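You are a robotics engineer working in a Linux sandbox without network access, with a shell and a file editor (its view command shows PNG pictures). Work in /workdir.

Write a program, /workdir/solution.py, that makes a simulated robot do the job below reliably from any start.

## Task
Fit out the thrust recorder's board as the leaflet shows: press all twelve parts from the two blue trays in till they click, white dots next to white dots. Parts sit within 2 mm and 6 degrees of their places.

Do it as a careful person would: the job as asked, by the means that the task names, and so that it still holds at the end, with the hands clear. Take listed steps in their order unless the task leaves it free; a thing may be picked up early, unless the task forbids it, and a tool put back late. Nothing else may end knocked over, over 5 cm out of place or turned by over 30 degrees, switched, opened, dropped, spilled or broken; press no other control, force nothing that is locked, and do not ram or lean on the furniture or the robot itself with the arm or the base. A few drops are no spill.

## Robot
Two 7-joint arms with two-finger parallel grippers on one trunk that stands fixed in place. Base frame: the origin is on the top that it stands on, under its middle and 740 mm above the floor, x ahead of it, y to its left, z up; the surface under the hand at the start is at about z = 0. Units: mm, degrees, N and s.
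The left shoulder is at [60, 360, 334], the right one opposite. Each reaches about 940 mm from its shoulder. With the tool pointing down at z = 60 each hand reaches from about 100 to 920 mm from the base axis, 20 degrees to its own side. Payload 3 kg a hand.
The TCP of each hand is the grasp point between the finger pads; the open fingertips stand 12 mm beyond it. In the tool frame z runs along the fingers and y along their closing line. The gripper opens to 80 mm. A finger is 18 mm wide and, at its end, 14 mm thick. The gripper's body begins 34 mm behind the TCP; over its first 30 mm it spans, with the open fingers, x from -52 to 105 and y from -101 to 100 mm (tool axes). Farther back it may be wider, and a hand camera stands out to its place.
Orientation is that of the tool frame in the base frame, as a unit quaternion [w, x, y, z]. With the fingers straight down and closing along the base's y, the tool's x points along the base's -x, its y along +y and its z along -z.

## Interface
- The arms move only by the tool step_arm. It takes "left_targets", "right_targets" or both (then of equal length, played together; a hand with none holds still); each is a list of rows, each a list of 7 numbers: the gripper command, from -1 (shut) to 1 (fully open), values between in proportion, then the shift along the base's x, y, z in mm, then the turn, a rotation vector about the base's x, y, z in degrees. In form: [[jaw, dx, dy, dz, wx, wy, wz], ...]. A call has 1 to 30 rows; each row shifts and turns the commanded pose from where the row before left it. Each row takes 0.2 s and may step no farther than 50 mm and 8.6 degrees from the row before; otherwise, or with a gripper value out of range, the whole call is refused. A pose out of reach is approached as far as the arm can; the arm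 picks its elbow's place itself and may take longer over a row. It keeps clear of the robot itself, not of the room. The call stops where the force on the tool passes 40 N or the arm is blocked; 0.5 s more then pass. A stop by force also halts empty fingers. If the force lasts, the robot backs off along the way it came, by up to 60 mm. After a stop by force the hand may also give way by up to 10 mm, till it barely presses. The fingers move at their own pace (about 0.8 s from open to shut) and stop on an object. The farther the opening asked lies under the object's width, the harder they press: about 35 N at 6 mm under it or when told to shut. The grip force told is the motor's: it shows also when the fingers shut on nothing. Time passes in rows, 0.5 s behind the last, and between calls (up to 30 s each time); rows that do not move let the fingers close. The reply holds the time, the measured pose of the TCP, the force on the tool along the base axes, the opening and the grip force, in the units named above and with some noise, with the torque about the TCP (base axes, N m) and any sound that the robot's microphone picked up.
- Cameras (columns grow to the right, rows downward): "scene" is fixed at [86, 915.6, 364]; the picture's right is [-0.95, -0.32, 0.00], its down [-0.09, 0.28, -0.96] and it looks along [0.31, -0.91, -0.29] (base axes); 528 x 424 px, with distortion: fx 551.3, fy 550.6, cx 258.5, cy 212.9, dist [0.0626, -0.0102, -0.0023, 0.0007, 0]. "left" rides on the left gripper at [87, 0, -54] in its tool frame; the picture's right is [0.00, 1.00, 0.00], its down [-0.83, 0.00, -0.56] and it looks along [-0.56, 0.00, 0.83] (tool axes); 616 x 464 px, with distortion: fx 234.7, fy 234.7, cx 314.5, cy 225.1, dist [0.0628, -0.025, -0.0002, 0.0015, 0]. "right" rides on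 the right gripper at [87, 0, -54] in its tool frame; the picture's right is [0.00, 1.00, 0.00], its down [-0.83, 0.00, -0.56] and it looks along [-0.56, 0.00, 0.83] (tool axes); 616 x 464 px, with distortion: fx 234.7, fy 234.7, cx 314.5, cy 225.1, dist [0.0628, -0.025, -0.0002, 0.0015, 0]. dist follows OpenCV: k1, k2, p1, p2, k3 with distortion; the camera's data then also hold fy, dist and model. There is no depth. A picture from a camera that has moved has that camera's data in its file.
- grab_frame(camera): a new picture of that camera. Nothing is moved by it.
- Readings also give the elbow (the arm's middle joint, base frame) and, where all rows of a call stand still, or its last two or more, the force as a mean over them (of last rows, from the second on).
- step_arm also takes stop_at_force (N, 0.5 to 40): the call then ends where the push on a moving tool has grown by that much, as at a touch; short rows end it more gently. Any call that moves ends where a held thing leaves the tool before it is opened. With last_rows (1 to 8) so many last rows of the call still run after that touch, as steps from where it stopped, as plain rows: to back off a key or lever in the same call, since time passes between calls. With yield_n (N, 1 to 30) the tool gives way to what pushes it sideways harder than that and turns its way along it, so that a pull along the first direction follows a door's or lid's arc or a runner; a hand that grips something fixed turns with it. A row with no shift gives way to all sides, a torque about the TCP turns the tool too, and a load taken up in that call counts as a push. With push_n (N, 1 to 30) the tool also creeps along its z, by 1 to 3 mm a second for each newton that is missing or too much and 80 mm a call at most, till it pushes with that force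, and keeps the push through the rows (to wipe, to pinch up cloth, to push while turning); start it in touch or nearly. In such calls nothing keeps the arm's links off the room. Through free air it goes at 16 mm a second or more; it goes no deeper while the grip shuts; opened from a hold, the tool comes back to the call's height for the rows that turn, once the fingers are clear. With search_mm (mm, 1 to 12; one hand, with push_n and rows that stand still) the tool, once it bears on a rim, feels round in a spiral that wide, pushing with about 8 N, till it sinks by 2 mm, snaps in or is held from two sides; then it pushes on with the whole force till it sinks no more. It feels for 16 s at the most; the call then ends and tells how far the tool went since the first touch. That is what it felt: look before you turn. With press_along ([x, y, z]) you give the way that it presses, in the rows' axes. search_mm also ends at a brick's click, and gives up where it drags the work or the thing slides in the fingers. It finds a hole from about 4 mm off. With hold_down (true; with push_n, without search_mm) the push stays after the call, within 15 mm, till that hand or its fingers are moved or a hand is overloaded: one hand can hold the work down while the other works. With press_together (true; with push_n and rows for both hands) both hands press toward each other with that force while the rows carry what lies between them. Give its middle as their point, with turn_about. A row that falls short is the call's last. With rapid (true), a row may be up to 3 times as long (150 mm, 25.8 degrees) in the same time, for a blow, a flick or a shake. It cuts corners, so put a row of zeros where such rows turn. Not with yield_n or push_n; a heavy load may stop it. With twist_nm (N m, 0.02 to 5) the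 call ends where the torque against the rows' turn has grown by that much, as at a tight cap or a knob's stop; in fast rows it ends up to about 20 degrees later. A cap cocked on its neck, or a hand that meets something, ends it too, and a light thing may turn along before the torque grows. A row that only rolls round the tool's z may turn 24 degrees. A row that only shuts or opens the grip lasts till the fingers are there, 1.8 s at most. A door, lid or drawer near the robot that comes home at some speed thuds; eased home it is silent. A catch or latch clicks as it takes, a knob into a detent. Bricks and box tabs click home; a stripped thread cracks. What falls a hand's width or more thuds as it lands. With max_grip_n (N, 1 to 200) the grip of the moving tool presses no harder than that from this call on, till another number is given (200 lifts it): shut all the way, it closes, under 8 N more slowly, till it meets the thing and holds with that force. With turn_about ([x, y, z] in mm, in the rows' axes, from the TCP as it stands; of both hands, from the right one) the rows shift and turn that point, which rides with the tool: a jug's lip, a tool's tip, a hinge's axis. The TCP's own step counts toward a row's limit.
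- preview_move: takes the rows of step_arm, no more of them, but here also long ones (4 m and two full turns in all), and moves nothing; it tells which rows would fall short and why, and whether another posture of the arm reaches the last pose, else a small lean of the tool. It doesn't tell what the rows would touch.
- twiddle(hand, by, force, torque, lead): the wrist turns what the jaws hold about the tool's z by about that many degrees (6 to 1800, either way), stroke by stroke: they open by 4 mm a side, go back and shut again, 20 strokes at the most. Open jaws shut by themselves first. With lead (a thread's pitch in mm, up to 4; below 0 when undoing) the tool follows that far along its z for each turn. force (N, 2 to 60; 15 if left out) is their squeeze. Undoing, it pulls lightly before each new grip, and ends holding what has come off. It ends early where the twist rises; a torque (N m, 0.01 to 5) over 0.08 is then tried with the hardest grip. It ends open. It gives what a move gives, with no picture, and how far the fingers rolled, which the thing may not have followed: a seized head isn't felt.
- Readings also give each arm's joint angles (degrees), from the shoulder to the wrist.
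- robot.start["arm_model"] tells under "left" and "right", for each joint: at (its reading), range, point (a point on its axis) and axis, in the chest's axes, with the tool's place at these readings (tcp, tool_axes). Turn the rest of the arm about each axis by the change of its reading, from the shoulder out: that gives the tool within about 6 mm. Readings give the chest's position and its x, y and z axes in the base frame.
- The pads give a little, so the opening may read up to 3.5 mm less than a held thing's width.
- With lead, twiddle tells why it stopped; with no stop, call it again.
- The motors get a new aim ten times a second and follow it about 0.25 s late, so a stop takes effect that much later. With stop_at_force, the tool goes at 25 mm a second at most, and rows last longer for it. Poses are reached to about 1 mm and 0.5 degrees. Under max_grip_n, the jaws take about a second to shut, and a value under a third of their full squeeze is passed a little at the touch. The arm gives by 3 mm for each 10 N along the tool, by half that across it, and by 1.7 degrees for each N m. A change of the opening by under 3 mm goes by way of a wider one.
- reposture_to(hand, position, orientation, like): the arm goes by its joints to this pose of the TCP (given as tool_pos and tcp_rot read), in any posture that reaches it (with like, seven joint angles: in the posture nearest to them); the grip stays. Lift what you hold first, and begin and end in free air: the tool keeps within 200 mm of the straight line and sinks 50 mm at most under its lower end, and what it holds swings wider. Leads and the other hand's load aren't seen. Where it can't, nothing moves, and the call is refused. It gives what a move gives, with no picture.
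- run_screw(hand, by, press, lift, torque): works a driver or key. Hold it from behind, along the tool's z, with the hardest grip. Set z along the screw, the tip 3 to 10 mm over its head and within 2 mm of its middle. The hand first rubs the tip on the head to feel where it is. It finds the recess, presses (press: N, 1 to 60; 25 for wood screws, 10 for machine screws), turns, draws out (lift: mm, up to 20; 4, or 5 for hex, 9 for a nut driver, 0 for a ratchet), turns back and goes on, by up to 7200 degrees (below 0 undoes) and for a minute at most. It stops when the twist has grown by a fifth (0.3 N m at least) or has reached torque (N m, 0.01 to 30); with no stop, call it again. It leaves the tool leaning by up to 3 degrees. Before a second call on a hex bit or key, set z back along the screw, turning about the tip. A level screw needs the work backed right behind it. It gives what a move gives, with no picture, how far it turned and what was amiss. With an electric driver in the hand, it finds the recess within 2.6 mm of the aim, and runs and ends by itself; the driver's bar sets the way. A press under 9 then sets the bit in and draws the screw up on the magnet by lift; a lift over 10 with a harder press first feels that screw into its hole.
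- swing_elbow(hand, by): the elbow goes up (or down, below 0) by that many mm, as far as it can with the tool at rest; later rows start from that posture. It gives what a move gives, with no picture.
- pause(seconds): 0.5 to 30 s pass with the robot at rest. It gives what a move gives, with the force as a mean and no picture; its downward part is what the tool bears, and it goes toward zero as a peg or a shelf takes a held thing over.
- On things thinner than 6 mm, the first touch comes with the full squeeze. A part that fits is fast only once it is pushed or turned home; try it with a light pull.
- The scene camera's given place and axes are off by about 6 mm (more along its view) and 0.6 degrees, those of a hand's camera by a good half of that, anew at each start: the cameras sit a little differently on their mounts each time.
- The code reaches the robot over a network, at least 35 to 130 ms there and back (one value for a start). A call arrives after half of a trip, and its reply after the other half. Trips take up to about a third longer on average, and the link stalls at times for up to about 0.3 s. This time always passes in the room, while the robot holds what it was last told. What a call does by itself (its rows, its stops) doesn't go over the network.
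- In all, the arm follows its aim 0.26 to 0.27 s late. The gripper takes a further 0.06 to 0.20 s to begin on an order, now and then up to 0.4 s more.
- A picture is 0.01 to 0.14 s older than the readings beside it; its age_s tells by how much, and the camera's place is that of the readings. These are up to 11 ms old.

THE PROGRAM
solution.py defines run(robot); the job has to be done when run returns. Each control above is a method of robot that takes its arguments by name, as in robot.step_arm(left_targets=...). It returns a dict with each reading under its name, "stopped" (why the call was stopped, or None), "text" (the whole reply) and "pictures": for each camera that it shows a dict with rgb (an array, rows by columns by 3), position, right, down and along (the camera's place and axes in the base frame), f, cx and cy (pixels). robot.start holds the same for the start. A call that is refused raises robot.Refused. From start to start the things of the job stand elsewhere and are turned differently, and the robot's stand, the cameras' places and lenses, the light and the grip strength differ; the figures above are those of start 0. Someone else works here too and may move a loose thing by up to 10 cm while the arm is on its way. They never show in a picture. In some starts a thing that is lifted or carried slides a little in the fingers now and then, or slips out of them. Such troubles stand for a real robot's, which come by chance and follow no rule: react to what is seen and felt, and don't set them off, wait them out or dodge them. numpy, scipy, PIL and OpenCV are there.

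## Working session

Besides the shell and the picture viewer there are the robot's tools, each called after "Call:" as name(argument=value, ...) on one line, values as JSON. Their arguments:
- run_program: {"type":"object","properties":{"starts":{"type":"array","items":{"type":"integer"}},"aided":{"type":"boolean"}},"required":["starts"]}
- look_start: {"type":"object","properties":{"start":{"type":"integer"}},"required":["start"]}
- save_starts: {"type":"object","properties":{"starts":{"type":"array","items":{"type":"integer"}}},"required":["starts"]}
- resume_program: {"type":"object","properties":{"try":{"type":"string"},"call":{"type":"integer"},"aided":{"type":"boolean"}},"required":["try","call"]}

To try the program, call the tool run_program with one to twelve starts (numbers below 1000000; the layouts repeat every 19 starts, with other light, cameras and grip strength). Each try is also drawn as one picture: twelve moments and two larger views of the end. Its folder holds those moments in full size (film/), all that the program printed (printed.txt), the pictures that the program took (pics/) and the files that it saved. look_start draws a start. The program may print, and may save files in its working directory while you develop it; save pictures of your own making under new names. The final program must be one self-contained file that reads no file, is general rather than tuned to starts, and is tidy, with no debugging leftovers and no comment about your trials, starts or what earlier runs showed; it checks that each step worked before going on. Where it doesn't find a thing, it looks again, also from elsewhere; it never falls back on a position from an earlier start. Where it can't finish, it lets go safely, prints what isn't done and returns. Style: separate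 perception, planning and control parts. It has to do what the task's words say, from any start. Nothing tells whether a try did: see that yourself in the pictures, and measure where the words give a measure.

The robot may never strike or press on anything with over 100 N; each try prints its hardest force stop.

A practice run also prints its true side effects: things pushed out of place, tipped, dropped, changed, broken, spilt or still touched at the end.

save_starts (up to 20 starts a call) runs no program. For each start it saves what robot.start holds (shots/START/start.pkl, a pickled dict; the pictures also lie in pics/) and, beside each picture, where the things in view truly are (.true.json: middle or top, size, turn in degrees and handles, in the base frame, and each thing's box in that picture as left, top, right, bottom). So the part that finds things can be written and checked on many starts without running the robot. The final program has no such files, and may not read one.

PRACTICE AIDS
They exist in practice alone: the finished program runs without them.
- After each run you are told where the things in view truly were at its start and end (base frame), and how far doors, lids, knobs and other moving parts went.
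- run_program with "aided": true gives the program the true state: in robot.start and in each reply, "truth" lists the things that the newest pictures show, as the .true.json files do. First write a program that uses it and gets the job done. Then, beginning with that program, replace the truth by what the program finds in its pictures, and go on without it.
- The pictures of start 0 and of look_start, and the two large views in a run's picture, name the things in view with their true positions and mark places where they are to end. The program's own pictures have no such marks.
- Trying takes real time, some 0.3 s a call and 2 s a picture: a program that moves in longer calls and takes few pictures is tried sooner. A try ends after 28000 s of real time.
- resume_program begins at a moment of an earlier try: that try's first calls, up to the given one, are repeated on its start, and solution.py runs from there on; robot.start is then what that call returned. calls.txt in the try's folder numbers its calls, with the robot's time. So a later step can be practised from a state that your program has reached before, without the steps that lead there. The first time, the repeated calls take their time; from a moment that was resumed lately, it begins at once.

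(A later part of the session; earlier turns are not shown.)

```bash
cd /workdir/src; cat a_head.py b_shape.py c_things.py
```

```text
"""Fits out the thrust recorder's board: finds the twelve parts, turns them pins-down and presses them in.

The file has four parts: knowledge of the things, perception, planning and control. Units are mm, degrees and N.
"""
import collections
import copy
import functools
import itertools

import cv2
import numpy as np
from scipy.optimize import least_squares
from scipy.spatial.transform import Rotation

# ======================================================================================================================
# Geometry
# ======================================================================================================================

X, Y, Z = np.eye(3)


def first(pair):
    return pair[0]


def rot(vector):
    """Rotation matrix of a rotation vector in degrees."""
    return cv2.Rodrigues(np.radians(np.asarray(vector, float)))[0]


def rotvec(matrix):
    """Rotation vector, in degrees, of a rotation matrix."""
    return Rotation.from_matrix(matrix).as_rotvec(degrees=True)


def norm(vector):
    return float(np.linalg.norm(vector))


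def unit(vector):
    return np.asarray(vector, float) / max(norm(vector), 1e-9)


def angle_between(a, b):
    return float(np.degrees(np.arccos(np.clip(unit(a) @ unit(b), -1, 1))))


def heading(vector):
    """Direction of a vector as seen from above."""
    return float(np.degrees(np.arctan2(vector[1], vector[0])))


def wrap(angle):
    return (angle + 180) % 360 - 180


def skew(v):
    return np.array([[0, -v[2], v[1]], [v[2], 0, -v[0]], [-v[1], v[0], 0.]])


def least_turn(a, b):
    """The smallest rotation that takes direction a to direction b."""
    return rot(unit(np.cross(a, b)) * angle_between(a, b))


class Pose:
    """A rigid placement. `a @ b` chains two of them, `a(points)` maps points."""

    def __init__(self, p=(0, 0, 0), R=np.eye(3)):
        self.p, self.R = np.array(p, float), np.array(R, float)

    def __matmul__(self, other):
        return Pose(self(other.p), self.R @ other.R)

    def __call__(self, points):
        return np.asarray(points, float) @ self.R.T + self.p

    def inv(self):
        return Pose(-self.p @ self.R, self.R.T)

    def shifted(self, shift):
        return Pose(self.p + shift, self.R)

    def nudged(self, twist):
        """Shifted by twist[:3] and turned about its own origin by twist[3:], both in the outer axes."""
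        return Pose(self.p + twist[:3], rot(twist[3:]) @ self.R)

    def twist_to(self, other):
        return np.r_[other.p - self.p, rotvec(other.R @ self.R.T)]

    def at_height(self, z):
        return Pose([self.p[0], self.p[1], z], self.R)


# ======================================================================================================================
# The things: shapes of the parts, the board and the hands
# ======================================================================================================================

class Solid:
    """A convex piece of a shape. Each face is (corners, normal, shade); faces of one shade share their colour."""

    def __init__(self, material, faces):
        self.faces = [(np.array(c, float), np.array(n, float), (material, shade)) for c, n, shade in faces]
        corners = np.vstack([face[0] for face in self.faces])
        self.low, self.high = corners.min(0), corners.max(0)

    def mark(self, material, corners, normal):
        """Paints a flat patch on one of the faces."""
        self.faces.append((np.array(corners, float), np.array(normal, float), (material, 'mark')))
        return self

    def shifted(self, shift):
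        moved = copy.copy(self)
        moved.faces = [(corners + shift, normal, shade) for corners, normal, shade in self.faces]
        moved.low, moved.high = self.low + shift, self.high + shift
        return moved


def rectangle(centre, a, b):
    return [np.add(centre, i * np.asarray(a) + j * np.asarray(b)) for i, j in ((-1, -1), (1, -1), (1, 1), (-1, 1))]


def circle(x, y, z, radius, count=12):
    turn = np.arange(count) * 2 * np.pi / count
    radius *= 1 + 3.3 / count ** 2
    return np.c_[x + radius * np.cos(turn), y + radius * np.sin(turn), np.full(count, float(z))]


def block(material, x, y, length, width, z0, z1, plain=False):
    centre, half = np.array([x, y, (z0 + z1) / 2]), np.diag([length, width, z1 - z0]) / 2
    return Solid(material, [(rectangle(centre + sign * half[k], half[k - 1], half[k - 2]), sign * np.eye(3)[k],
                             '' if plain else '-+'[sign > 0] + 'xyz'[k]) for k in range(3) for sign in (-1, 1)])


def drum(material, x, y, radius, z0, z1, count=16):
    low, high = circle(x, y, z0, radius, count), circle(x, y, z1, radius, count)
    faces = [([low[k - 1], low[k], high[k], high[k - 1]], unit(low[k - 1] + low[k] - 2 * low.mean(0)), f'side{k // 2}')
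             for k in range(count)]
    return Solid(material, faces + [(low, -Z, '-z'), (high, Z, '+z')])


class Shape:
    """A set of solids that can be drawn as a picture of shade numbers."""

    def __init__(self, solids):
        self.solids = solids
        faces = [(k, *face) for k, solid in enumerate(solids) for face in solid.faces]
        self.shades = sorted({face[3] for face in faces})
        self.materials = [shade[0] for shade in self.shades]
        self.corners = np.vstack([face[1] for face in faces])
        ends = np.cumsum([len(face[1]) for face in faces])
        self.spans = list(zip(np.r_[0, ends[:-1]], ends))
        self.solid_of = np.array([face[0] for face in faces])
        self.normals = np.array([face[2] for face in faces])
        self.offsets = np.array([face[1][0] @ face[2] for face in faces])
        self.shade_of = [self.shades.index(face[3]) + 1 for face in faces]
        self.low = np.array([solid.low for solid in solids])
        self.high = np.array([solid.high for solid in solids])
        self.bounds = np.array([self.low.min(0), self.high.max(0)])
        self.box = np.array(list(itertools.product(*self.bounds.T)))
        self.middle = self.bounds.mean(0)

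    def faces_toward(self, eye):
        """The faces that an eye at this place sees from the front, the farthest first."""
        level = np.maximum(abs(self.low[:, 2] - eye[2]), abs(self.high[:, 2] - eye[2]))
        gap = np.linalg.norm(np.maximum(0, np.maximum(self.low - eye, eye - self.high))[:, :2], axis=1)
        rank = np.argsort(np.lexsort((-gap, -level.round(1))))
        front = np.flatnonzero(self.normals @ eye > self.offsets)
        return front[np.argsort(rank[self.solid_of[front]], kind='stable')]

    def draw(self, pixels, eye, size, fine=1):
        """Shade numbers (0 for nothing) on a canvas `fine` times as fine as the pixels that the corners fall on."""
        canvas = np.zeros((size[0] * fine, size[1] * fine), np.uint8)
        points = np.round(((pixels + .5) * fine - .5) * 16).astype(np.int32)
        for face in self.faces_toward(eye):
            start, end = self.spans[face]
            cv2.fillConvexPoly(canvas, points[start:end], self.shade_of[face], cv2.LINE_8, 4)
        return canvas


# A part's frame: z up from the tips of its pins, x along its length, and its white dot toward -x, -y.
# The board's frame: z up from the table, x and y to the right and up as in the leaflet's picture from above.

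PIN_LENGTH = 5.
DECK_Z, SOCKET_Z, SHAFT_Z = 18., 24.5, 36.
BOARD_SIZE = np.array([216., 146.])
TRAY_SIZE, TRAY_FLOOR_Z, TRAY_RIM_Z, TRAY_RIM_WIDTH = 220., 4., 14., 4.
FINGER_REACH, FINGER_WIDTH, FINGER_THICKNESS, FULL_OPENING = 12., 18., 14., 80.


class Kind:
    """A kind of part. `body` is the box that the fingers hold, `key` the turn after which it fits again."""

    def __init__(self, name, colour, solids, body, key=360, is_round=False, seat_z=SOCKET_Z - PIN_LENGTH):
        self.name, self.colour, self.shape = name, colour, Shape(solids)
        length, width, z0, z1 = body
        self.body = np.array([[-length / 2, -width / 2, z0], [length / 2, width / 2, z1]])
        self.key, self.is_round, self.seat_z = key, is_round, seat_z
        self.height = self.shape.bounds[1, 2]
        self.height_in_the_middle = max(solid.high[2] for solid in solids if solid.low[0] < 8 and solid.high[0] > -8)
        self.radius = norm(np.ptp(self.shape.bounds, axis=0)) / 2
        self.is_flat = z1 - z0 < 3

    def spins(self):
        """The turns about its own axis after which the part looks and fits the same."""
        return [rot(Z * turn) for turn in range(0, 360, self.key)]

    def turn_between(self, one, two):
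        return min(norm(rotvec(one.R @ spin @ two.R.T)) for spin in self.spins())

    def turn_of_outline(self, one, two):
        """As turn_between, but a round part's turn about its own axis doesn't count."""
        return angle_between(one.R[:, 2], two.R[:, 2]) if self.is_round else self.turn_between(one, two)


def pins(count, pitch, rows):
    return [block('pin', (k - (count - 1) / 2) * pitch, y, .7, .7, 0, PIN_LENGTH, plain=True)
            for k in range(count) for y in rows]


def dotted(solid, x, y):
    return solid.mark('dot', circle(x, y, solid.high[2], 1.75), Z)


def module(name, colour, length, width, pin_count, fittings):
    rows = (2.5 - width / 2, width / 2 - 2.5)
    solids = pins(pin_count, 2.54, rows)
    solids += [block('black', 0, y, length - 5, 2.5, PIN_LENGTH, 7.5, plain=True) for y in rows]
    solids += [dotted(block(colour, 0, 0, length - .1, width - .1, 7.5, 9.1), 2.4 - length / 2, 2.3 - width / 2)]
    solids += [block(material, x, 0, a, b, 9.1, 9.1 + rise) for material, x, a, b, rise in fittings]
    return Kind(name, colour, solids, (length, width, 7.5, 9.1))


def plug_body():
    body = dotted(block('green', 0, 0, 20.8, 11.6, 5, 19.8), -8.1, -3.6)
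    for x in (np.arange(4) - 1.5) * 5.1:
        body.mark('green', circle(x, 1.4, 19.8, 1.9), Z)
        body.mark('hole', rectangle([x, -5.8, 10.9], 1.55 * X, 2.15 * Z), -Y)
    return body


AMPLIFIER = module('amplifier', 'green', 30, 20, 9, [('black', 0, 10, 5.1, 1.6), ('tan', 10, 3.1, 6, 1.5)])
CURRENT = module('current module', 'red', 26, 18, 8, [('black', 2, 10.4, 8.2, 3.5), ('metal', 10, 3, 8, 1.8)])
CLOCK = module('clock module', 'purple', 24, 22, 7, [('metal', 2, 13.1, 11.9, 3.4)])
DISPLAY = module('display', 'teal', 42, 26, 14, [('glass', 1.6, 33.5, 15.7, 2.3)])
PROCESSOR = module('processor', 'blue', 44, 19, 15,
                   [('metal', -17.8, 8, 7.6, 3.8), ('black', 2.9, 7, 7, 1.2), ('white', 12.9, 4, 5, 2)])
RELAY = Kind('relay', 'orange', pins(3, 6.2, (-5.4, 5.4)) + [dotted(block('orange', 0, 0, 18.8, 15.4, 5.5, 20.4), -6.4, -4.9)],
             (19, 15.5, 5.5, 20.5))
BUZZER = Kind('buzzer', 'black', pins(2, 6.2, (0,))
              + [dotted(drum('black', 0, 0, 6.8, 5.3, 14.9), -3.37, -3.13).mark('metal', circle(0, 0, 14.9, 1.2), Z)],
              (14, 14, 5, 15), is_round=True)
PLUG = Kind('terminal plug', 'green', pins(4, 5.1, (0,)) + [plug_body()], (21, 12, 5, 20))
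FUSE = Kind('fuse', 'yellow', [block('metal', x, 0, 4.7, .8, 0, 5.5, plain=True) for x in (-4.7, 4.7)]
            + [block('yellow', 0, 0, 18.3, 3.6, 5.5, 15.3), block('yellow', 0, 0, 19, 5, 15.3, 17.2)],
            (19, 5, 5.5, 17.2), key=180)
KNOB = Kind('knob', 'metal', [drum('ribs', 0, 0, 8.5, 0, 12.6), drum('cap', 0, 0, 8.1, 12.6, 14.6)],
            (17, 17, 0, 14.6), key=15, is_round=True, seat_z=26.)
KINDS = (AMPLIFIER, CURRENT, FUSE, CLOCK, PROCESSOR, RELAY, BUZZER, DISPLAY, PLUG, KNOB)


class Socket:
    """A place on the board: `shape` is what stands there, `seat` the pose of the part once it is home."""

    def __init__(self, label, kind, x, y, material=None, length=0., rows=(0,), dot=None):
        self.label, self.kind, self.seat = label, kind, Pose([x, y, kind.seat_z])
        if material is None:
            solids = [block('metal', x, y, 12, 12, DECK_Z, SOCKET_Z), drum('metal', x, y, 3, SOCKET_Z, 34.5, 12)]
        else:
            solids = [block(material, x, y + row, length, 4.85, DECK_Z, SOCKET_Z).mark(
                'gold', rectangle([x, y + row, SOCKET_Z], (length / 2 - 2.4) * X, Y), Z) for row in rows]
        if dot:
            solids.append(Solid('white', [(circle(x - dot[0], y - dot[1], DECK_Z, 1.75), Z, 'mark')]))
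        self.shape = Shape(solids)
        self.fitted = Shape([solid for solid in solids if solid.high[2] <= SOCKET_Z]
                            + [solid.shifted(self.seat.p) for solid in kind.shape.solids if solid.high[2] > 5.6])


def double_socket(label, kind, x, y):
    length, width = np.ceil(2 * kind.body[1, :2])
    return Socket(label, kind, x, y, 'black', length - 1.6, (2.5 - width / 2, width / 2 - 2.5),
                  (length / 2 + 3, width / 2 + 1))


SOCKETS = (  # in the order of the leaflet's steps
    double_socket('THRUST', AMPLIFIER, -68, 44),
    double_socket('TORQUE', AMPLIFIER, -22, 44),
    Socket('FUSE', FUSE, 70, 44, 'white', 19),
    double_socket('CURRENT', CURRENT, 24, 44),
    double_socket('CLOCK', CLOCK, -14, 0),
    double_socket('CPU', PROCESSOR, -66, 0),
    double_socket('RELAY', RELAY, 30, 0),
    Socket('BUZZER', BUZZER, -6, -44, 'black', 11.4, dot=(8, 7)),
    double_socket('DISPLAY', DISPLAY, -60, -44),
    Socket('MOTOR', PLUG, 74, 0, 'green', 20.4, dot=(13.5, 7)),
    Socket('POWER', PLUG, 74, -44, 'green', 20.4, dot=(13.5, 7)),
    Socket('MENU', KNOB, 33, -44),
)
DECK = Shape([block('deck', 0, 0, 208, 138, 16.4, DECK_Z)])
BOARD_BASE = Shape([block('metal', 0, 0, *BOARD_SIZE, 0, DECK_Z)])
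TRAY = Shape([block('tray', 0, 0, TRAY_SIZE, TRAY_SIZE, 0, TRAY_FLOOR_Z)]
             + [block('tray', *(axis * sign * (TRAY_SIZE - TRAY_RIM_WIDTH) / 2),
                      *(TRAY_SIZE - axis * (TRAY_SIZE - TRAY_RIM_WIDTH)), TRAY_FLOOR_Z, TRAY_RIM_Z)
                for axis in np.eye(2) for sign in (1, -1)])
TRAY_STANDS = (Shape([block('tray', 60 * sign, 42 * sign, 24, 9, TRAY_FLOOR_Z, 11.5) for sign in (1, -1)]),
               Shape([block('tray', 60 * sign, -42 * sign, 9, 24, TRAY_FLOOR_Z, 11.5) for sign in (1, -1)]))
LEAFLET_WIDTH, LEAFLET_DEPTH, LEAFLET_LEAN = 420., 193., Pose(R=rot(Y * 31))
LEAFLET = Shape([block('white', 90, 0, 180, LEAFLET_WIDTH, 0, 310)])


def finger_solids(opening):
    """The two fingers in the tool's frame: tip, middle and root."""
    pieces = ((0, FINGER_THICKNESS, FINGER_WIDTH, -9, FINGER_REACH), (6, 21, 20, -22, -9), (8, 28, 22, -36, -22))
    return [block('hand', 0, side * (opening / 2 + (inner + outer) / 2), width, outer - inner, z0, z1)
            for side in (-1, 1) for inner, outer, width, z0, z1 in pieces]


HAND_SOLIDS = [block('hand', 0, 0, 42, 204, -108, -34), block('hand', -36, 0, 32, 36, -84, -43),
               block('hand', 97, 0, 36, 34, -82, -46), block('hand', 52, 0, 60, 12, -102, -70)]
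WRIST_SOLIDS = [block('hand', 0, 0, 100, 100, -270, -108)]


class Paint:
    """How a material looks: its usual colour, how much shading changes it, and how much white glare it may add."""

    def __init__(self, colour, shading=.25, glare=.05, tint=.07):
        self.colour = np.array(colour, np.float32)
        spread = shading ** 2 * np.outer(colour, colour) + glare ** 2 + np.diag((tint * self.colour) ** 2 + .015 ** 2)
        self.root = np.linalg.cholesky(np.linalg.inv(spread)).astype(np.float32)

    def likelihood(self, image):
        return np.exp(-.5 * (((image - self.colour) @ self.root) ** 2).sum(-1)) * np.prod(np.diag(self.root)) / 15.75


PAINTS = {
    'white': Paint((.9, .88, .85), .2, .02, .05), 'dot': Paint((.9, .88, .85), .25, .02, .05),
    'metal': Paint((.74, .71, .7), .1, .24, .04),
    'cap': Paint((.71, .68, .64), .05, .22, .03), 'ribs': Paint((.33, .28, .23), .3, .05, .2),
    'black': Paint((.22, .21, .2), .05, .08, .07), 'glass': Paint((.16, .16, .17), .05, .12, .03),
    'pin': Paint((.5, .42, .28), .35, .07, .15), 'hole': Paint((.18, .27, .18), .4, .04, .12),
    'gold': Paint((.36, .33, .24), .33, .07, .2), 'tan': Paint((.64, .53, .35), .19, .04, .04),
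    'green': Paint((.29, .54, .33), .2, .08, .05), 'red': Paint((.62, .27, .25), .2, .15, .03),
    'blue': Paint((.26, .34, .59), .17, .08, .03), 'purple': Paint((.39, .29, .49), .15, .09, .05),
    'teal': Paint((.27, .5, .49), .23, .13, .03), 'orange': Paint((.84, .44, .24), .24, .1, .03),
    'yellow': Paint((.86, .72, .23), .25, .13, .03), 'deck': Paint((.47, .32, .22), .2, .06, .04),
    'tray': Paint((.52, .64, .73), .2, .07, .02), 'wood': Paint((.62, .47, .31), .2, .05, .02),
}
```

```bash
cd /workdir/src; cat l_links.py m_room.py
```

```text
# ======================================================================================================================
# Planning: the arm's joints and links
# ======================================================================================================================

class Linkage:
    """An arm's geometry. A posture is a row of seven joint angles; the methods work on many postures at once."""

    LINK_RADIUS = 65.

    def __init__(self, model, chest):
        self.at, self.range = np.array(model['at'], float), np.array(model['range'], float)
        self.points, self.axes = chest(model['point']), np.array([chest.R @ unit(axis) for axis in model['axis']])
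        self.tool = chest @ Pose(model['tcp'], np.transpose(model['tool_axes']))

    def frames(self, postures):
        """A point on each joint's axis, those axes, the tool's place and the tool's axes."""
        angles = np.radians(np.reshape(postures, (-1, 7)) - self.at)[..., None, None]
        turn, shift = np.tile(np.eye(3), (len(angles), 1, 1)), np.zeros((len(angles), 3))
        points, axes = [], []
        for angle, point, axis in zip(angles.swapaxes(0, 1), self.points, self.axes):
            points.append(turn @ point + shift)
            axes.append(turn @ axis)
            turn = turn @ (np.eye(3) + np.sin(angle) * skew(axis) + (1 - np.cos(angle)) * skew(axis) @ skew(axis))
            shift = points[-1] - turn @ point
        return np.stack(points, 1), np.stack(axes, 1), turn @ self.tool.p + shift, turn @ self.tool.R

    def tools(self, postures):
        return [Pose(place, turn) for place, turn in zip(*self.frames(postures)[2:])]

    def balls(self, postures):
        """For each posture, the middles of balls that cover the elbow, the forearm and the wrist."""
        points, axes = (array.swapaxes(0, 1) for array in self.frames(postures)[:2])
        elbow, wrist = points[3], points[5]
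        return np.stack([elbow - 45 * axes[3], elbow + 45 * axes[3], (2 * elbow + wrist) / 3, (elbow + 2 * wrist) / 3,
                         wrist - 60 * axes[5], wrist + 60 * axes[5]], axis=1)

    def solve(self, postures, pose, rounds):
        """Brings postures to a pose of the tool by the least motion, as the robot does; and tells which got there."""
        postures = np.array(postures, float).reshape(-1, 7)
        for _ in range(rounds):
            points, axes, place, turn = self.frames(postures)
            slopes = np.concatenate([np.cross(axes, place[:, None] - points) / 400, axes], axis=2)
            miss = np.c_[(pose.p - place) / 400, Rotation.from_matrix(pose.R @ turn.swapaxes(1, 2)).as_rotvec()]
            step = np.degrees(slopes @ np.linalg.solve(slopes.swapaxes(1, 2) @ slopes + 1e-4 * np.eye(6), miss[..., None]))
            postures += step[..., 0] / np.maximum(1, abs(step).max(1) / 25)
        return postures, np.linalg.norm(miss, axis=1) < .01

    def postures_for(self, pose):
        """Postures of all sorts, with the elbow swung out or not, in which the tool is at a pose."""
        ahead = heading(pose.p - 200 * pose.R[:, 2] - self.points[1])
        seeds = np.array([[ahead - swing, lean, swing, 130, roll, 40, 0] for swing in range(-80, 81, 20)
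                          for lean in (-30, 35) for roll in (-80, 0, 80)], float)
        turns = self.frames(seeds)[3].swapaxes(1, 2) @ pose.R
        seeds[:, 6] = np.degrees(np.arctan2(turns[:, 1, 0] - turns[:, 0, 1], turns[:, 0, 0] + turns[:, 1, 1]))
        postures, are_there = self.solve(seeds, pose, 12)
        middle = self.range.mean(1)
        postures = middle + wrap(postures - middle)
        return postures[are_there & (self.play(postures) > 0)]

    def play(self, postures):
        """How far each posture is from the nearest end of a joint's range."""
        return np.minimum(postures - self.range[:, 0], self.range[:, 1] - postures).min(-1)

    def awkwardness(self, postures):
        """Nothing for a posture with the elbow up, the forearm not rolled and all joints well within their ranges."""
        return (postures[:, 2] / 55) ** 2 + (postures[:, 4] / 90) ** 2 + np.maximum(0, 16 - self.play(postures)) / 5


# ======================================================================================================================
# Planning: what stands where
# ======================================================================================================================

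class Boxes:
    """A set of boxes, each with its middle, its axes (as columns) and its half sizes."""

    def __init__(self, middles=(), axes=(), halves=()):
        self.middles, self.halves = np.reshape(middles, (-1, 3)), np.reshape(halves, (-1, 3))
        self.axes = np.reshape(axes, (-1, 3, 3))
        self.extents = np.einsum('nij,nj->ni', abs(self.axes), self.halves)

    @classmethod
    def between(cls, low, high, margin=0.):
        low, high = np.reshape(low, (-1, 3)), np.reshape(high, (-1, 3))
        return cls((low + high) / 2, [np.eye(3)] * len(low), (high - low) / 2 + margin)

    @classmethod
    def round(cls, shape, margin=0.):
        return cls.between(shape.low, shape.high, margin)

    @classmethod
    def column(cls, place, radius, z0, z1, count=3):
        return cls([[*place[:2], (z0 + z1) / 2]] * count, [rot(Z * 180 * step / count) for step in range(count)],
                   [[radius, radius * np.tan(np.pi / 2 / count), (z1 - z0) / 2]] * count)

    @classmethod
    def rod(cls, start, end, radius=2.):
        return cls((start + end) / 2, least_turn(Z, end - start), [radius, radius, norm(end - start) / 2])

    def at(self, *poses):
        """The set at a pose, or a copy of it at each of several."""
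        return Boxes([pose(self.middles) for pose in poses], [pose.R @ self.axes for pose in poses],
                     [self.halves] * len(poses))

    def __add__(self, other):
        return Boxes(*(np.concatenate(pair) for pair in zip((self.middles, self.axes, self.halves),
                                                            (other.middles, other.axes, other.halves))))

    def bottom(self):
        return float((self.middles - self.extents)[:, 2].min())

    def distances(self, points):
        """How far each of the points is from the nearest box."""
        inside = points.reshape(1, -1, 3) @ self.axes - self.middles[:, None] @ self.axes
        return np.linalg.norm(np.maximum(abs(inside) - self.halves[:, None], 0), axis=2).min(0).reshape(points.shape[:-1])

    def gap(self, other, enough=10.):
        """A lower bound of the distance between the two sets, up to `enough`; below zero where they overlap."""
        apart = abs(self.middles[:, None] - other.middles) - self.extents[:, None] - other.extents
        i, j = np.nonzero(apart.max(2) < enough)
        if not len(i):
            return enough
        one, two = self.axes[i].transpose(0, 2, 1), other.axes[j].transpose(0, 2, 1)
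        lines = np.concatenate([one, two, np.cross(one[:, :, None], two[:, None]).reshape(-1, 9, 3)], axis=1)
        lengths = np.linalg.norm(lines, axis=2)
        gaps = (abs(lines @ (self.middles[i] - other.middles[j])[..., None])
                - abs(lines @ self.axes[i]) @ self.halves[i][..., None]
                - abs(lines @ other.axes[j]) @ other.halves[j][..., None])[..., 0]
        return min(enough, float(np.where(lengths > .05, gaps / np.maximum(lengths, .05), -np.inf).max(1).min()))


SHOULDERS = {'left': np.array([60., 360, 334]), 'right': np.array([60., -360, 334])}
ROBOT_BOXES = sum((Boxes.column(shoulder, radius, z0, z1, 8) for shoulder in SHOULDERS.values()  # with the margin that
                   for radius, z0, z1 in ((85, 0, 400), (99, 40, 90))), Boxes.between([-100, -50, 0], [50, 50, 900]))  # it keeps
HAND_BOXES = Boxes.round(Shape(HAND_SOLIDS), 2.) + Boxes.round(Shape(WRIST_SOLIDS), 5.)
FAR_HALF = Boxes.between([545, -2000, 0], [2000, 2000, 300])  # kept clear of till it is known what stands there
CLUTTER_HEIGHT = 80.


@functools.lru_cache(maxsize=None)
def hand_boxes(opening):
    return Boxes.round(Shape(finger_solids(opening))) + HAND_BOXES


def boxes_over(mask, chart, height, band=10):
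    """Boxes of one height that cover a mask on a chart."""
    lows, highs = [], []
    for column in range(0, mask.shape[1], band):
        steps = np.flatnonzero(np.diff(np.r_[0, mask[:, column:column + band].any(1), 0]))
        for start, end in steps.reshape(-1, 2):
            used = column + np.flatnonzero(mask[start:end, column:column + band].any(0))
            lows.append(chart.places([used[0], start]))
            highs.append(chart.places([used[-1], end], height))
    return Boxes.between(lows, highs, 5.)


def standing_bounds(shape):
    """The bounds of what stands up from the deck in a socket's shape."""
    tall = shape.high[:, 2] > DECK_Z
    return shape.low[tall].min(0), shape.high[tall].max(0)


class Part:
    """A loose part: at first only a place and the kinds that it may be, after a close look its kind and pose."""

    def __init__(self, kinds, place, is_likely=True):
        self.kinds, self.place, self.is_likely = kinds, place, is_likely
        self.pose, self.views = None, []

    @property
    def kind(self):
        return self.kinds[0]

    def identify(self, kind, pose, views):
        self.kinds, self.place, self.is_likely = (kind,), pose(kind.shape.middle), True
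        self.pose, self.views = pose, views

    def forget(self, shift=0.):
        self.place, self.pose, self.views = self.place + shift * FLAT[:3], None, []

    def is_piece_of(self, other):
        """Whether this is only a spot on another part that has been looked at closely."""
        if other is self or other.pose is None or (self.pose and self.kind.radius >= other.kind.radius):
            return False
        return Boxes.column(self.place, 1, self.place[2] - 3, self.place[2] + 3).gap(other.boxes()) < 0

    def boxes(self):
        if self.pose is None:
            return Boxes.column(self.place, max(kind.radius for kind in self.kinds) + 2, 0, 26)
        return Boxes.between(*self.kind.shape.bounds, .3).at(self.pose)


class Scene:
    """All that is known about the table."""

    def __init__(self):
        self.board, self.leaflet, self.seated = None, None, []
        self.trays, self.parts = [], []
        self.free_span = np.array([-500., 500])  # between which y there is no wall; at first only what the robot fills
        self.standing, self.small = FAR_HALF, Boxes()

    @property
    def bulky(self):
        right, left = self.free_span
        walls = Boxes.between([[-900, left, 0], [-900, right - 500, 0]], [[900, left + 500, 2000], [900, right, 2000]])
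        return ROBOT_BOXES + walls + self.standing

    def note_room(self, right, left):
        self.free_span = np.array([min(self.free_span[0], right), max(self.free_span[1], left)])

    def note_leaflet(self, overview, margin):
        self.leaflet = overview.find_leaflet()
        self.standing = (Boxes.round(LEAFLET, margin).at(self.leaflet @ LEAFLET_LEAN)
                         + Boxes.between([LEAFLET_DEPTH + 15, -2000, 0], [600, 2000, 2000]).at(self.leaflet))

    def note_all(self, overview):
        """Takes in all that a new survey shows."""
        self.note_leaflet(overview, 4.)
        self.trays = overview.find_trays()
        self.small = Boxes()
        for tray in self.trays:
            stands, pose = overview.find_stands(tray)
            self.small += Boxes.between(TRAY.low[1:], TRAY.high[1:], .3).at(tray) + Boxes.round(stands, .3).at(pose)
        leaflet = grow(overview.covered_by(LEAFLET, self.leaflet @ LEAFLET_LEAN, 10), 2)
        board = grow(overview.footprint(BOARD_BASE, self.board), 2)
        trays = [grow(overview.footprint(TRAY, tray), 5) for tray in self.trays]
        bulk, clutter = overview.find_clutter(np.any([leaflet, grow(board, 5)] + trays, axis=0))
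        self.standing += boxes_over(clutter, overview.chart, CLUTTER_HEIGHT)
        self.note_room(*overview.find_table())
        weight = np.select([leaflet | bulk, grow(clutter, 5), board], [0, .2, .5], 1)
        self.parts = []
        found = sorted(overview.find_parts(weight, self.known(), self.seated), key=first, reverse=True)
        self.parts = [Part(kinds, place, is_likely) for strength, kinds, place, is_likely in found
                      if strength > (.08 if is_likely else .2)]

    def note_part(self, part, finding, views):
        """Takes in a close look at a part. If it seems to lie about on the floor, it most likely does."""
        kind, pose = finding.kind, finding.pose
        height = lowest(kind, pose) - self.floor_at(pose(kind.shape.middle))
        part.identify(kind, pose.shifted(-.7 * height * Z * (height < 2.5)), views)
        self.parts = [one for one in self.parts if not any(one.is_piece_of(other) for other in self.parts)]

    def known(self, without=None):
        """The shapes and poses of the board and of the parts that have been looked at closely."""
        return ([(shape, self.board) for shape in [BOARD_BASE, DECK] + board_shapes(self.seated)]
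                + [(part.kind.shape, part.pose) for part in self.parts if part.pose and part is not without])

    def obstacles(self, without=None):
        """All that a hand must keep clear of, but for one part or socket. The table and the trays' floors are left out."""
        boxes = self.bulky + self.small
        if self.board:
            bounds = np.array([BOARD_BASE.bounds] + [standing_bounds(shape) for socket, shape
                                                     in zip(SOCKETS, board_shapes(self.seated)) if socket is not without])
            boxes += Boxes.between(bounds[:, 0], bounds[:, 1]).at(self.board)
        return sum((part.boxes() for part in self.parts if part.is_likely and part is not without), boxes)

    def floor_at(self, place):
        """The height of what a part at this place would stand on."""
        def is_over(shape, pose):
            return bool((abs(pose.inv()(place)[:2]) < shape.bounds[1, :2]).all())

        on_tray = any(is_over(TRAY, tray) for tray in self.trays)
        return self.board.p[2] + (DECK_Z if is_over(BOARD_BASE, self.board) else TRAY_FLOOR_Z if on_tray else 0)


# ======================================================================================================================
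# Planning: ways for the hands
# ======================================================================================================================

DOWN = np.diag([-1., 1, -1])
WRIST_MIDDLE, WRIST_RANGE = {'left': -45., 'right': 45.}, 160.
NEAREST_REACH, FARTHEST_REACH = 252., 790.


def side_of(hand):
    return np.sign(SHOULDERS[hand][1])


def other_hand(hand):
    return 'left' if hand == 'right' else 'right'


def hand_turn(yaw, tilt=0., roll=0.):
    """The tool's axes: fingers down, tilted with the camera's side down, rolled with one finger down, and turned."""
    return rot(Z * yaw) @ rot(X * roll) @ rot(-Y * tilt) @ DOWN


def yaw_of(pose):
    return heading(pose.R[:, 1]) - 90


def bearing(hand, point):
    return heading(point - SHOULDERS[hand])


def wrist_turn(hand, pose):
    """How far the wrist is turned from the middle of its range."""
    return wrap(yaw_of(pose) - bearing(hand, pose.p) - WRIST_MIDDLE[hand])


def radius_of(hand, pose):
    """How far the wrist stands out from the shoulder, as seen from above."""
    return norm((pose.p - 200 * pose.R[:, 2] - SHOULDERS[hand])[:2])


def strain(hand, pose):
    """How awkward a pose is for an arm: nothing in the middle of its reach, infinite beyond it."""
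    radius, turn = radius_of(hand, pose), abs(wrist_turn(hand, pose))
    if not NEAREST_REACH < radius < FARTHEST_REACH or turn > WRIST_RANGE:
        return np.inf
    return (turn / 130) ** 4 + max(0, 310 - radius) / 30 + max(0, radius - 560) / 100


def easiest_strain(hand, place):
    return min(3., strain(hand, Pose(place, hand_turn(bearing(hand, place) + WRIST_MIDDLE[hand]))))


def straight(start, marks, pace=25., turn=8.):
    """Poses, close together, on the straight ways from mark to mark."""
    poses = []
    for mark in marks:
        twist = start.twist_to(mark)
        count = int(np.ceil(max(norm(twist[:3]) / pace, norm(twist[3:]) / turn, 1)))
        poses += [start.nudged(twist * step / count) for step in range(1, count + 1)]
        start = mark
    return poses


def tops(hand, pose, height):
    """The poses at a height that a hand may rise to: straight up, back along its fingers, or away from the shoulders."""
    rise = height - pose.p[2]
    if rise < 3:
        return [pose]
    away = pose
    for name, shoulder in SHOULDERS.items():
        out = (away.p - 200 * away.R[:, 2] - shoulder) * FLAT[:3]
        away = away.shifted(unit(out) * max(0, (330 if name == hand else 240) - norm(out)))
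    return [top.at_height(height) for top in (pose, pose @ Pose(-rise * Z), away)]


class Navigator:
    """Finds ways for an arm. Near the table its tool glides straight; higher up the arm swings by its joints."""

    HEIGHTS = (110., 200., 330.)  # from where swings start and where they end
    DETOURS = (np.random.default_rng(0).normal(size=(60, 7)) * np.linspace(0, 32, 60)[:, None]
               * [1, 1, .5, 1, .5, 1, .5])

    def __init__(self, hand, linkage, body, obstacles, bulky):
        self.hand, self.linkage, self.body, self.obstacles, self.bulky = hand, linkage, body, obstacles, bulky

    def hand_room(self, poses):
        boxes = self.body.at(*poses)
        return min(boxes.gap(self.obstacles, 21.), boxes.bottom() - 20)

    def link_room(self, postures):
        balls = self.linkage.balls(postures)
        return np.minimum(self.bulky.distances(balls), balls[..., 2] - 15).min(1) - self.linkage.LINK_RADIUS

    def hand_gets_through(self, start, marks):
        """Whether the hand keeps 8 mm clear on a glide, or else as clear as at its ends."""
        needed = min(8., self.hand_room([start]) - .5, self.hand_room(marks[-1:]) - .5)
        return self.hand_room(straight(start, marks, 15., 4.)) > needed

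    def glide(self, postures, start, marks):
        """What those of the postures come to in which the arm can follow its tool from mark to mark."""
        postures = np.reshape(postures, (-1, 7))
        if not len(postures):
            return postures
        room, play = np.minimum(self.link_room(postures) - 3, 0), np.minimum(self.linkage.play(postures) - 1, 3)
        are_fine = True
        for pose in straight(start, marks):
            postures, are_there = self.linkage.solve(postures, pose, 3)
            are_fine &= are_there & (self.link_room(postures) > room) & (self.linkage.play(postures) > play)
        return postures[are_fine]

    def short_ways(self, posture, start, goal, onward):
        """Glides to a goal that is near, straight or up and over, from which the arm can glide on."""
        twist = start.twist_to(goal)
        if norm(twist[:3]) < 130 and norm(twist[3:]) < 50:
            for marks in ([goal], [pose.at_height(max(pose.p[2], 85)) for pose in (start, goal)] + [goal]):
                if self.hand_gets_through(start, marks) and len(self.glide(posture, start, [*marks, *onward])):
                    yield marks

    def exits(self, posture, start, height):
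        """Glides up to a height."""
        for top in tops(self.hand, start, height):
            if top is not start and self.hand_gets_through(start, [top]) and len(self.glide(posture, start, [top])):
                yield [top]

    def entries(self, goal, onward, height):
        """Postures at a height from which the arm can glide down to a goal and on from there; the easiest first."""
        end, *back = [goal, *onward][::-1]
        postures = self.linkage.postures_for(end)
        if len(postures):
            postures = postures[(self.link_room(postures) > 4) & (self.linkage.play(postures) > 4)]
            postures = postures[np.argsort(self.linkage.awkwardness(postures))]
        for top in tops(self.hand, goal, height):
            found = self.glide(postures, end, back + [top]) if self.hand_gets_through(goal, [top]) else ()
            if len(found):
                return unlike(found)
        return []

    def can_swing(self, one, two):
        """Whether all keeps clear as the joints go evenly from one posture to another, and the tool doesn't stray far."""
        postures = np.linspace(one, two, int(abs(two - one).max() / 3) + 3)
        tools = self.linkage.tools(postures)
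        places, rooms = np.array([tool.p for tool in tools]), self.link_room(postures)
        strays = np.linalg.norm(places - np.linspace(places[0], places[-1], len(places)), axis=1)
        return (strays.max() < 170 and places[:, 2].min() > places[[0, -1], 2].min() - 30
                and rooms.min() > min(10, rooms[[0, -1]].min() - 2)
                and self.hand_room(tools) > min(20, self.hand_room([tools[0], tools[-1]]) - 1))

    def swings(self, one, two):
        """The postures by which the arm can swing from one posture to another; none if no way is found."""
        if self.can_swing(one, two):
            return [two]
        stops = (one + two) / 2 + self.DETOURS
        for stop in stops[(self.linkage.play(stops) > 5) & (self.link_room(stops) > 10)]:
            if self.can_swing(one, stop) and self.can_swing(stop, two):
                return [stop, two]
        return []


def unlike(postures):
    """The first few of the postures that differ clearly from each other."""
    kept = []
    for posture in postures:
        if len(kept) < 3 and all(abs(posture - other).max() > 20 for other in kept):
            kept.append(posture)
    return kept
```

```bash
cd /workdir/src; cat o_holds.py p_plans.py
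```

```text
# ======================================================================================================================
# Planning: how to hold a part
# ======================================================================================================================

PLAYS = (4., 3., 2.)  # how much room each finger may be given as it comes down beside a part


class Hold:
    """A way to hold a part from one side: the tool's pose in its frame, the width held, the openings before and after."""

    def __init__(self, side, tool, least_width, width, play, cost):
        self.side, self.tool, self.cost = side, tool, cost
        self.least_width, self.width = least_width, width  # these differ where pins may or may not meet a finger
        self.opening, self.letting_go = int(round(width + 2 * play)), int(round(width + 4))


def extent(kind, direction):
    """Half the size of a part's body along a direction of its own frame."""
    half = np.ptp(kind.body, axis=0) / 2
    if kind.is_round:
        return half[0] * norm(direction[:2]) + half[2] * abs(direction[2])
    return half @ abs(direction)


def upper_side(kind, pose):
    """The side of a part that faces up, as a direction in its own frame."""
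    up = pose.R[2]
    if kind.is_round and abs(up[2]) < .7:
        return unit(up * [1, 1, 0])
    axis = abs(up * [1, 1, 1 + .6 * kind.is_flat]).argmax()
    return np.eye(3)[axis] * np.sign(up[axis])


def closing_lines(kind, side):
    """The directions in which the fingers can close when they come from that side."""
    if abs(side[2]) > .7:
        return [rot(Z * turn)[:, 1] for turn in range(0, 360, 15 if kind.is_round else 90)]
    return [np.cross(side, Z), np.cross(Z, side), Z, -Z]


def hold_at(kind, side, line, bite, slide=0., tilt=0., play=4., cost=0.):
    """Fingers that come from a side, close along a line and reach `bite` past the body's near face."""
    across = np.cross(side, line)
    turn = np.array([across, line, -side]).T @ rot(-Y * tilt)
    lowest_corner = FINGER_REACH * abs(turn[:, 2] @ side) + FINGER_WIDTH / 2 * abs(turn[:, 0] @ side)
    place = (kind.body.mean(0) + side * (extent(kind, side) - bite + lowest_corner)
             + across * (slide - 9 * turn[:, 2] @ across))
    width = 2 * extent(kind, line)
    if abs(line[2]) > .7:
        place, width = place - Z * (kind.body[:, 2].mean() - kind.height / 2), kind.height
    return Hold(side, Pose(place, turn), 2 * extent(kind, line), width, play, cost)


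def bites(kind, side):
    """How far the fingers may reach down a part, the firmest first."""
    if kind.is_flat and abs(side[2]) > .7:
        return [3.4] if side[2] > 0 else [4.3, 2.6]
    full = 2 * extent(kind, side) - (1.5 if abs(side[2]) > .7 else .9)
    shallow = (9.5,) if kind.is_round and abs(side[2]) < .7 else (6.5, 3.8)
    return [min(full, 12.)] + [bite for bite in shallow if bite < full - 1]


def holds(kind, side, tilts, farthest):
    """The holds on a part from one side with these tilts, off its middle by so much at most; the best first."""
    found = []
    for line in closing_lines(kind, side):
        room = extent(kind, np.cross(side, line))
        steps = [step for step in (3, 6, 9, 13) if step <= min(farthest, room + 2 * (not kind.is_round))]
        slides = [0] + steps + [-step for step in steps]
        for (rank, bite), slide, tilt, play in itertools.product(enumerate(bites(kind, side)), slides, tilts, PLAYS):
            cost = (rank + abs(slide) / 4 + abs(tilt) / 12 + (4 - play) / 1.5 + 4 * (abs(line[2]) > .7)
                    + (extent(kind, line) > room + 1) * (2 if room < 4 else .5))
            deeper = kind.is_flat * (side[2] > .7) * min(abs(tilt) / 12, 3)
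            found.append(hold_at(kind, side, line, bite + deeper, slide, tilt, play, cost))
    return sorted(found, key=lambda hold: hold.cost)


def handover_holds(kind, side):
    """Pairs of holds for turning a part pins-down: one hand has it from the given side, the other takes it from above."""
    pairs, half = [], extent(kind, Z)
    for line, flip, play in itertools.product(closing_lines(kind, side), (1, -1), PLAYS):
        if abs(line[2]) > .7:
            continue
        cost = (4 - play) / 1.5
        if kind.is_flat:
            givers = [hold_at(kind, side, line, bite, play=play) for bite in bites(kind, side)] * int(side[2] < -.7)
            taker = hold_at(kind, Z, flip * np.cross(Z, line), bites(kind, Z)[0])
        else:
            taker = hold_at(kind, Z, flip * line, half - .5)
            if side[2] < -.7:
                givers = [hold_at(kind, side, line, half - 1, play=play)]
            else:
                camera_up = np.cross(side, line)[2]
                givers = [hold_at(kind, side, line, bites(kind, side)[0], -camera_up * (FINGER_WIDTH / 2 + 1), play=play)]
                cost += 2 * (camera_up > 0) + (taker.tool.R[:, 0] @ side > 0)
        for rank, giver in enumerate(givers):
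            if HAND_BOXES.at(giver.tool).gap(HAND_BOXES.at(taker.tool)) > 2:
                giver.cost = cost + rank
                pairs.append((giver, taker))
    return sorted(pairs, key=lambda pair: pair[0].cost)


def meeting_poses(giver_hand, giver, taker):
    """Poses of a part in mid-air at which the two hands, leaning toward each other, could both hold it."""
    one, two = -giver.tool.R[:, 2], -taker.tool.R[:, 2]
    toward = unit(one - two)
    if norm(one + two) > .5:
        ups, heights = [unit(one + two)], (140, 220)
    else:
        cameras = giver.tool.R[:, 0] + taker.tool.R[:, 0]
        ups, heights = [unit(cameras if norm(cameras) > .5 else giver.tool.R[:, 0]) * sign for sign in (1, -1)], (200, 300)
    for spin, z, x, up in itertools.product((0, 25, -25, 50, -50), heights, (400, 350, 300), ups):
        outward = rot(Z * spin) @ Y * side_of(giver_hand)
        turn = np.array([outward, Z, np.cross(outward, Z)]).T @ np.array([toward, up, np.cross(toward, up)])
        yield Pose([x, 0, z], turn)


# ======================================================================================================================
# Planning: what to do with a part. Each function gives its choices, the best first; the arm's reach is asked later.
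# ======================================================================================================================

def approach(tool):
    """The poses by which a hand leaves a part that it has gripped: straight up, then back along its fingers."""
    lifted = tool.shifted(16 * Z)
    return [lifted, lifted.shifted(26 * unit(Z - tool.R[:, 2]))]


def way_down(tool):
    """The poses by which a hand comes down to a part: from where it may come to any way, to where it grips."""
    return approach(tool)[::-1] + [tool]


def room_for(tool, opening, obstacles, floor=0.):
    """How much room the open hand has at a pose and on its way there; below zero if it would touch something."""
    body = hand_boxes(opening)
    if body.at(tool).bottom() < floor + .3:
        return -1.
    room = body.at(tool).gap(obstacles)
    return room if room < 0 else min([room] + [body.at(pose).gap(obstacles) for pose in approach(tool)])


def tightness(room):
    return np.inf if room < .4 else max(0., 3 - room) * .7


def pick_choices(scene, part, options):
    """Those of the holds that a hand can take on a part where it lies: (cost, hand, hold)."""
    obstacles, floor = scene.obstacles(part), lowest(part.kind, part.pose)
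    choices, counts = [], collections.Counter()
    for hold in options:
        tool, turn = part.pose @ hold.tool, tuple(hold.tool.R.round(2).flat)
        strains = {hand: strain(hand, tool) for hand in SHOULDERS}
        if counts[turn] < 6 and min(strains.values()) < np.inf and tool.R[2, 2] < -.5:
            cost = hold.cost + tightness(room_for(tool, hold.opening, obstacles, floor))
            counts[turn] += cost < np.inf
            choices += [(cost + strains[hand], hand, hold) for hand in SHOULDERS if cost + strains[hand] < np.inf]
    return sorted(choices, key=first)


def one_of_each_turn(choices):
    """The best choice for each hand and each way of turning it."""
    best = {}
    for choice in sorted(choices, key=first):
        best.setdefault((choice[1], *choice[2].tool.R.round(2).flat), choice)
    return [choice[1:] for choice in best.values()]


def seat_choices(scene, socket, hand, grip, opening, coming_from=None):
    """The poses of the part, in the board's frame, at which a hand with that grip can seat it: (cost, pose)."""
    obstacles = scene.obstacles(socket)
    choices = []
    for spin in socket.kind.spins():
        seat = socket.seat @ Pose(R=spin)
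        tool = scene.board @ seat @ grip.inv()
        cost = strain(hand, tool)
        if cost < np.inf:
            swing = abs(wrist_turn(hand, tool) - wrist_turn(hand, coming_from or tool))
            choices.append((cost + swing / 150 + tightness(room_for(tool, opening, obstacles) + .5), seat))
    return sorted((choice for choice in choices if choice[0] < np.inf), key=first)


def direct_plans(scene, part, socket, liked):
    """Ways for one hand to take an upright part and seat it: (hand, hold, the tool's pose at the socket)."""
    plans = []
    for cost, hand, hold in pick_choices(scene, part, holds(part.kind, Z, (0, 12, -12), 3))[:60]:
        for more, seat in seat_choices(scene, socket, hand, hold.tool.inv(), hold.letting_go)[:1]:
            plans.append((cost + more + .7 * (hand != liked), hand, hold, scene.board @ seat @ hold.tool))
    return one_of_each_turn(plans)[:12]


def handover_plans(scene, part, socket):
    """Ways to turn a part pins-down between the hands: (first hand, its hold, the other's hold, where they meet, seats)."""
    pairs = dict(handover_holds(part.kind, upper_side(part.kind, part.pose)))
    obstacles, plans = scene.obstacles(part), []
    for cost, hand, giver in pick_choices(scene, part, list(pairs)):
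        taker, other = pairs[giver], other_hand(hand)
        seats = seat_choices(scene, socket, other, taker.tool.inv(), taker.letting_go)[:1]
        if not seats and not (part.kind.is_flat or part.kind.is_round or part.kind is RELAY):
            continue
        meetings = (meeting for meeting in meeting_poses(hand, giver, taker) if all(
            abs(wrist_turn(name, meeting @ hold.tool)) < WRIST_RANGE
            and (hand_boxes(hold.opening) + HAND_BOXES.at(Pose([-20, 0, -80]))).at(meeting @ hold.tool).gap(obstacles) > 8
            for name, hold in ((hand, giver), (other, taker))))
        ends = [scene.board @ seat @ taker.tool for _, seat in seats]
        for rank, meeting in enumerate(itertools.islice(meetings, 0, 24, 3)):
            plans.append((cost + (seats[0][0] if seats else 4) + rank, hand, giver, taker, meeting, ends))
    return [plan[1:] for plan in sorted(plans, key=first)[:40]]


def move_plans(scene, part):
    """Any way at all to take a part, so as to put it down where there is more room: (hand, hold)."""
    options = holds(part.kind, upper_side(part.kind, part.pose), (0, 12, -12, 22, -22, 33, -33, 45, -45, 56, -56), 13)
    return one_of_each_turn(pick_choices(scene, part, options))[:30]


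def resting_tools(scene, hand, tool, kind, grip, hold):
    """Poses of the tool at which a held part lies level at a roomy place, with the side up that the hand came from."""
    rest = least_turn(hold.side, Z) if hold.side[2] > -.7 else rot(X * 180)
    obstacles, spots = scene.obstacles(), []
    for x, y in itertools.product(range(190, 470, 20), range(-330, 340, 20)):
        spot = np.array([x, y + scene.board.p[1] / 2, 0.])
        if (Boxes.column(spot, kind.radius + 24, 0, 50) + Boxes.column(spot, 115, 55, 130)).gap(obstacles, 1.) > 0:
            spots.append((sum(easiest_strain(name, spot) for name in SHOULDERS) + norm((spot - tool.p)[:2]) / 300, spot))
    for _, spot in sorted(spots, key=first)[:40:4]:
        choices = []
        for turn in range(0, 360, 45):
            lying = Pose(R=rot(Z * (heading(scene.board.R[:, 0]) + turn)) @ rest)
            lying = lying.shifted(spot - lying(kind.shape.middle) * FLAT[:3] + Z * (scene.floor_at(spot) - lowest(kind, lying)))
            goal = lying @ grip.inv()
            if room_for(goal, hold.letting_go + 6, obstacles, -5) > 3:
                choices.append((strain(hand, goal) + abs(wrist_turn(hand, goal)) / 100 + abs(wrap(turn)) / 200, goal))
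        yield from (goal for cost, goal in sorted(choices, key=first)[:2] if cost < np.inf)


def drag_plans(scene, part):
    """Ways to draw a part out of a corner under the shut fingertips: (hand, the tool's pose on the part, the shift)."""
    obstacles, own = scene.obstacles(part), part.boxes()
    top = part.pose(part.kind.shape.corners)[:, 2].max()
    middle = np.r_[part.pose(part.kind.body.mean(0))[:2], top]
    nearest = min(SHOULDERS.values(), key=lambda shoulder: norm(shoulder - middle))
    shifts = []
    for turn in range(0, 360, 15):
        shift = rot(Z * turn) @ X * 28
        rooms = [own.at(Pose(share * shift)).gap(obstacles, 20.) for share in (0, .3, .6, 1)]
        if min(rooms[1:]) > min(rooms[0], 1.) - .5:
            outward = unit((middle - nearest) * FLAT[:3]) @ shift * (norm((middle - nearest)[:2]) < 270)
            shifts.append((rooms[-1] + outward, shift))
    plans, yaws = [], heading(middle - nearest) + np.arange(0, 360, 30)
    for rank, (_, shift) in enumerate(sorted(shifts, key=first, reverse=True)[:3]):
        for yaw, tilt, roll, ahead in itertools.product(yaws, (0, 25, -25, -45, -54, -60), (0, 25, -25), (0, 6)):
            turn = hand_turn(yaw, tilt, roll)
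            tips = rectangle(FINGER_REACH * Z, FINGER_WIDTH / 2 * X, FINGER_THICKNESS * Y) @ turn.T
            tool = Pose(middle + ahead * unit(shift) - tips[tips[:, 2] < tips[:, 2].min() + 1].mean(0), turn)
            strains = {hand: strain(hand, tool) for hand in SHOULDERS}
            if min(strains.values()) < np.inf and min(room_for(pose, 0, obstacles) for pose in (tool, tool.shifted(shift))) > .2:
                plans += [(strains[hand] + rank / 2 + abs(tilt) / 15 + abs(roll) / 8 + ahead / 4, hand, tool, shift)
                          for hand in SHOULDERS if strains[hand] < np.inf]
    return [plan[1:] for plan in sorted(plans, key=first)[:120:2]]


def pushing_tools(scene, socket, hand, top):
    """Poses at which the shut fingertips rest on the middle of a socket's place, at that height above the table."""
    obstacles, choices = scene.obstacles(socket), []
    for turn in range(0, 360, 90):
        tool = scene.board @ Pose([*socket.seat.p[:2], top + FINGER_REACH], hand_turn(turn))
        choices.append((strain(hand, tool) + tightness(room_for(tool, 0, obstacles)) + turn % 180 / 30, tool))
    return [tool for cost, tool in sorted(choices, key=first) if cost < np.inf]
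```

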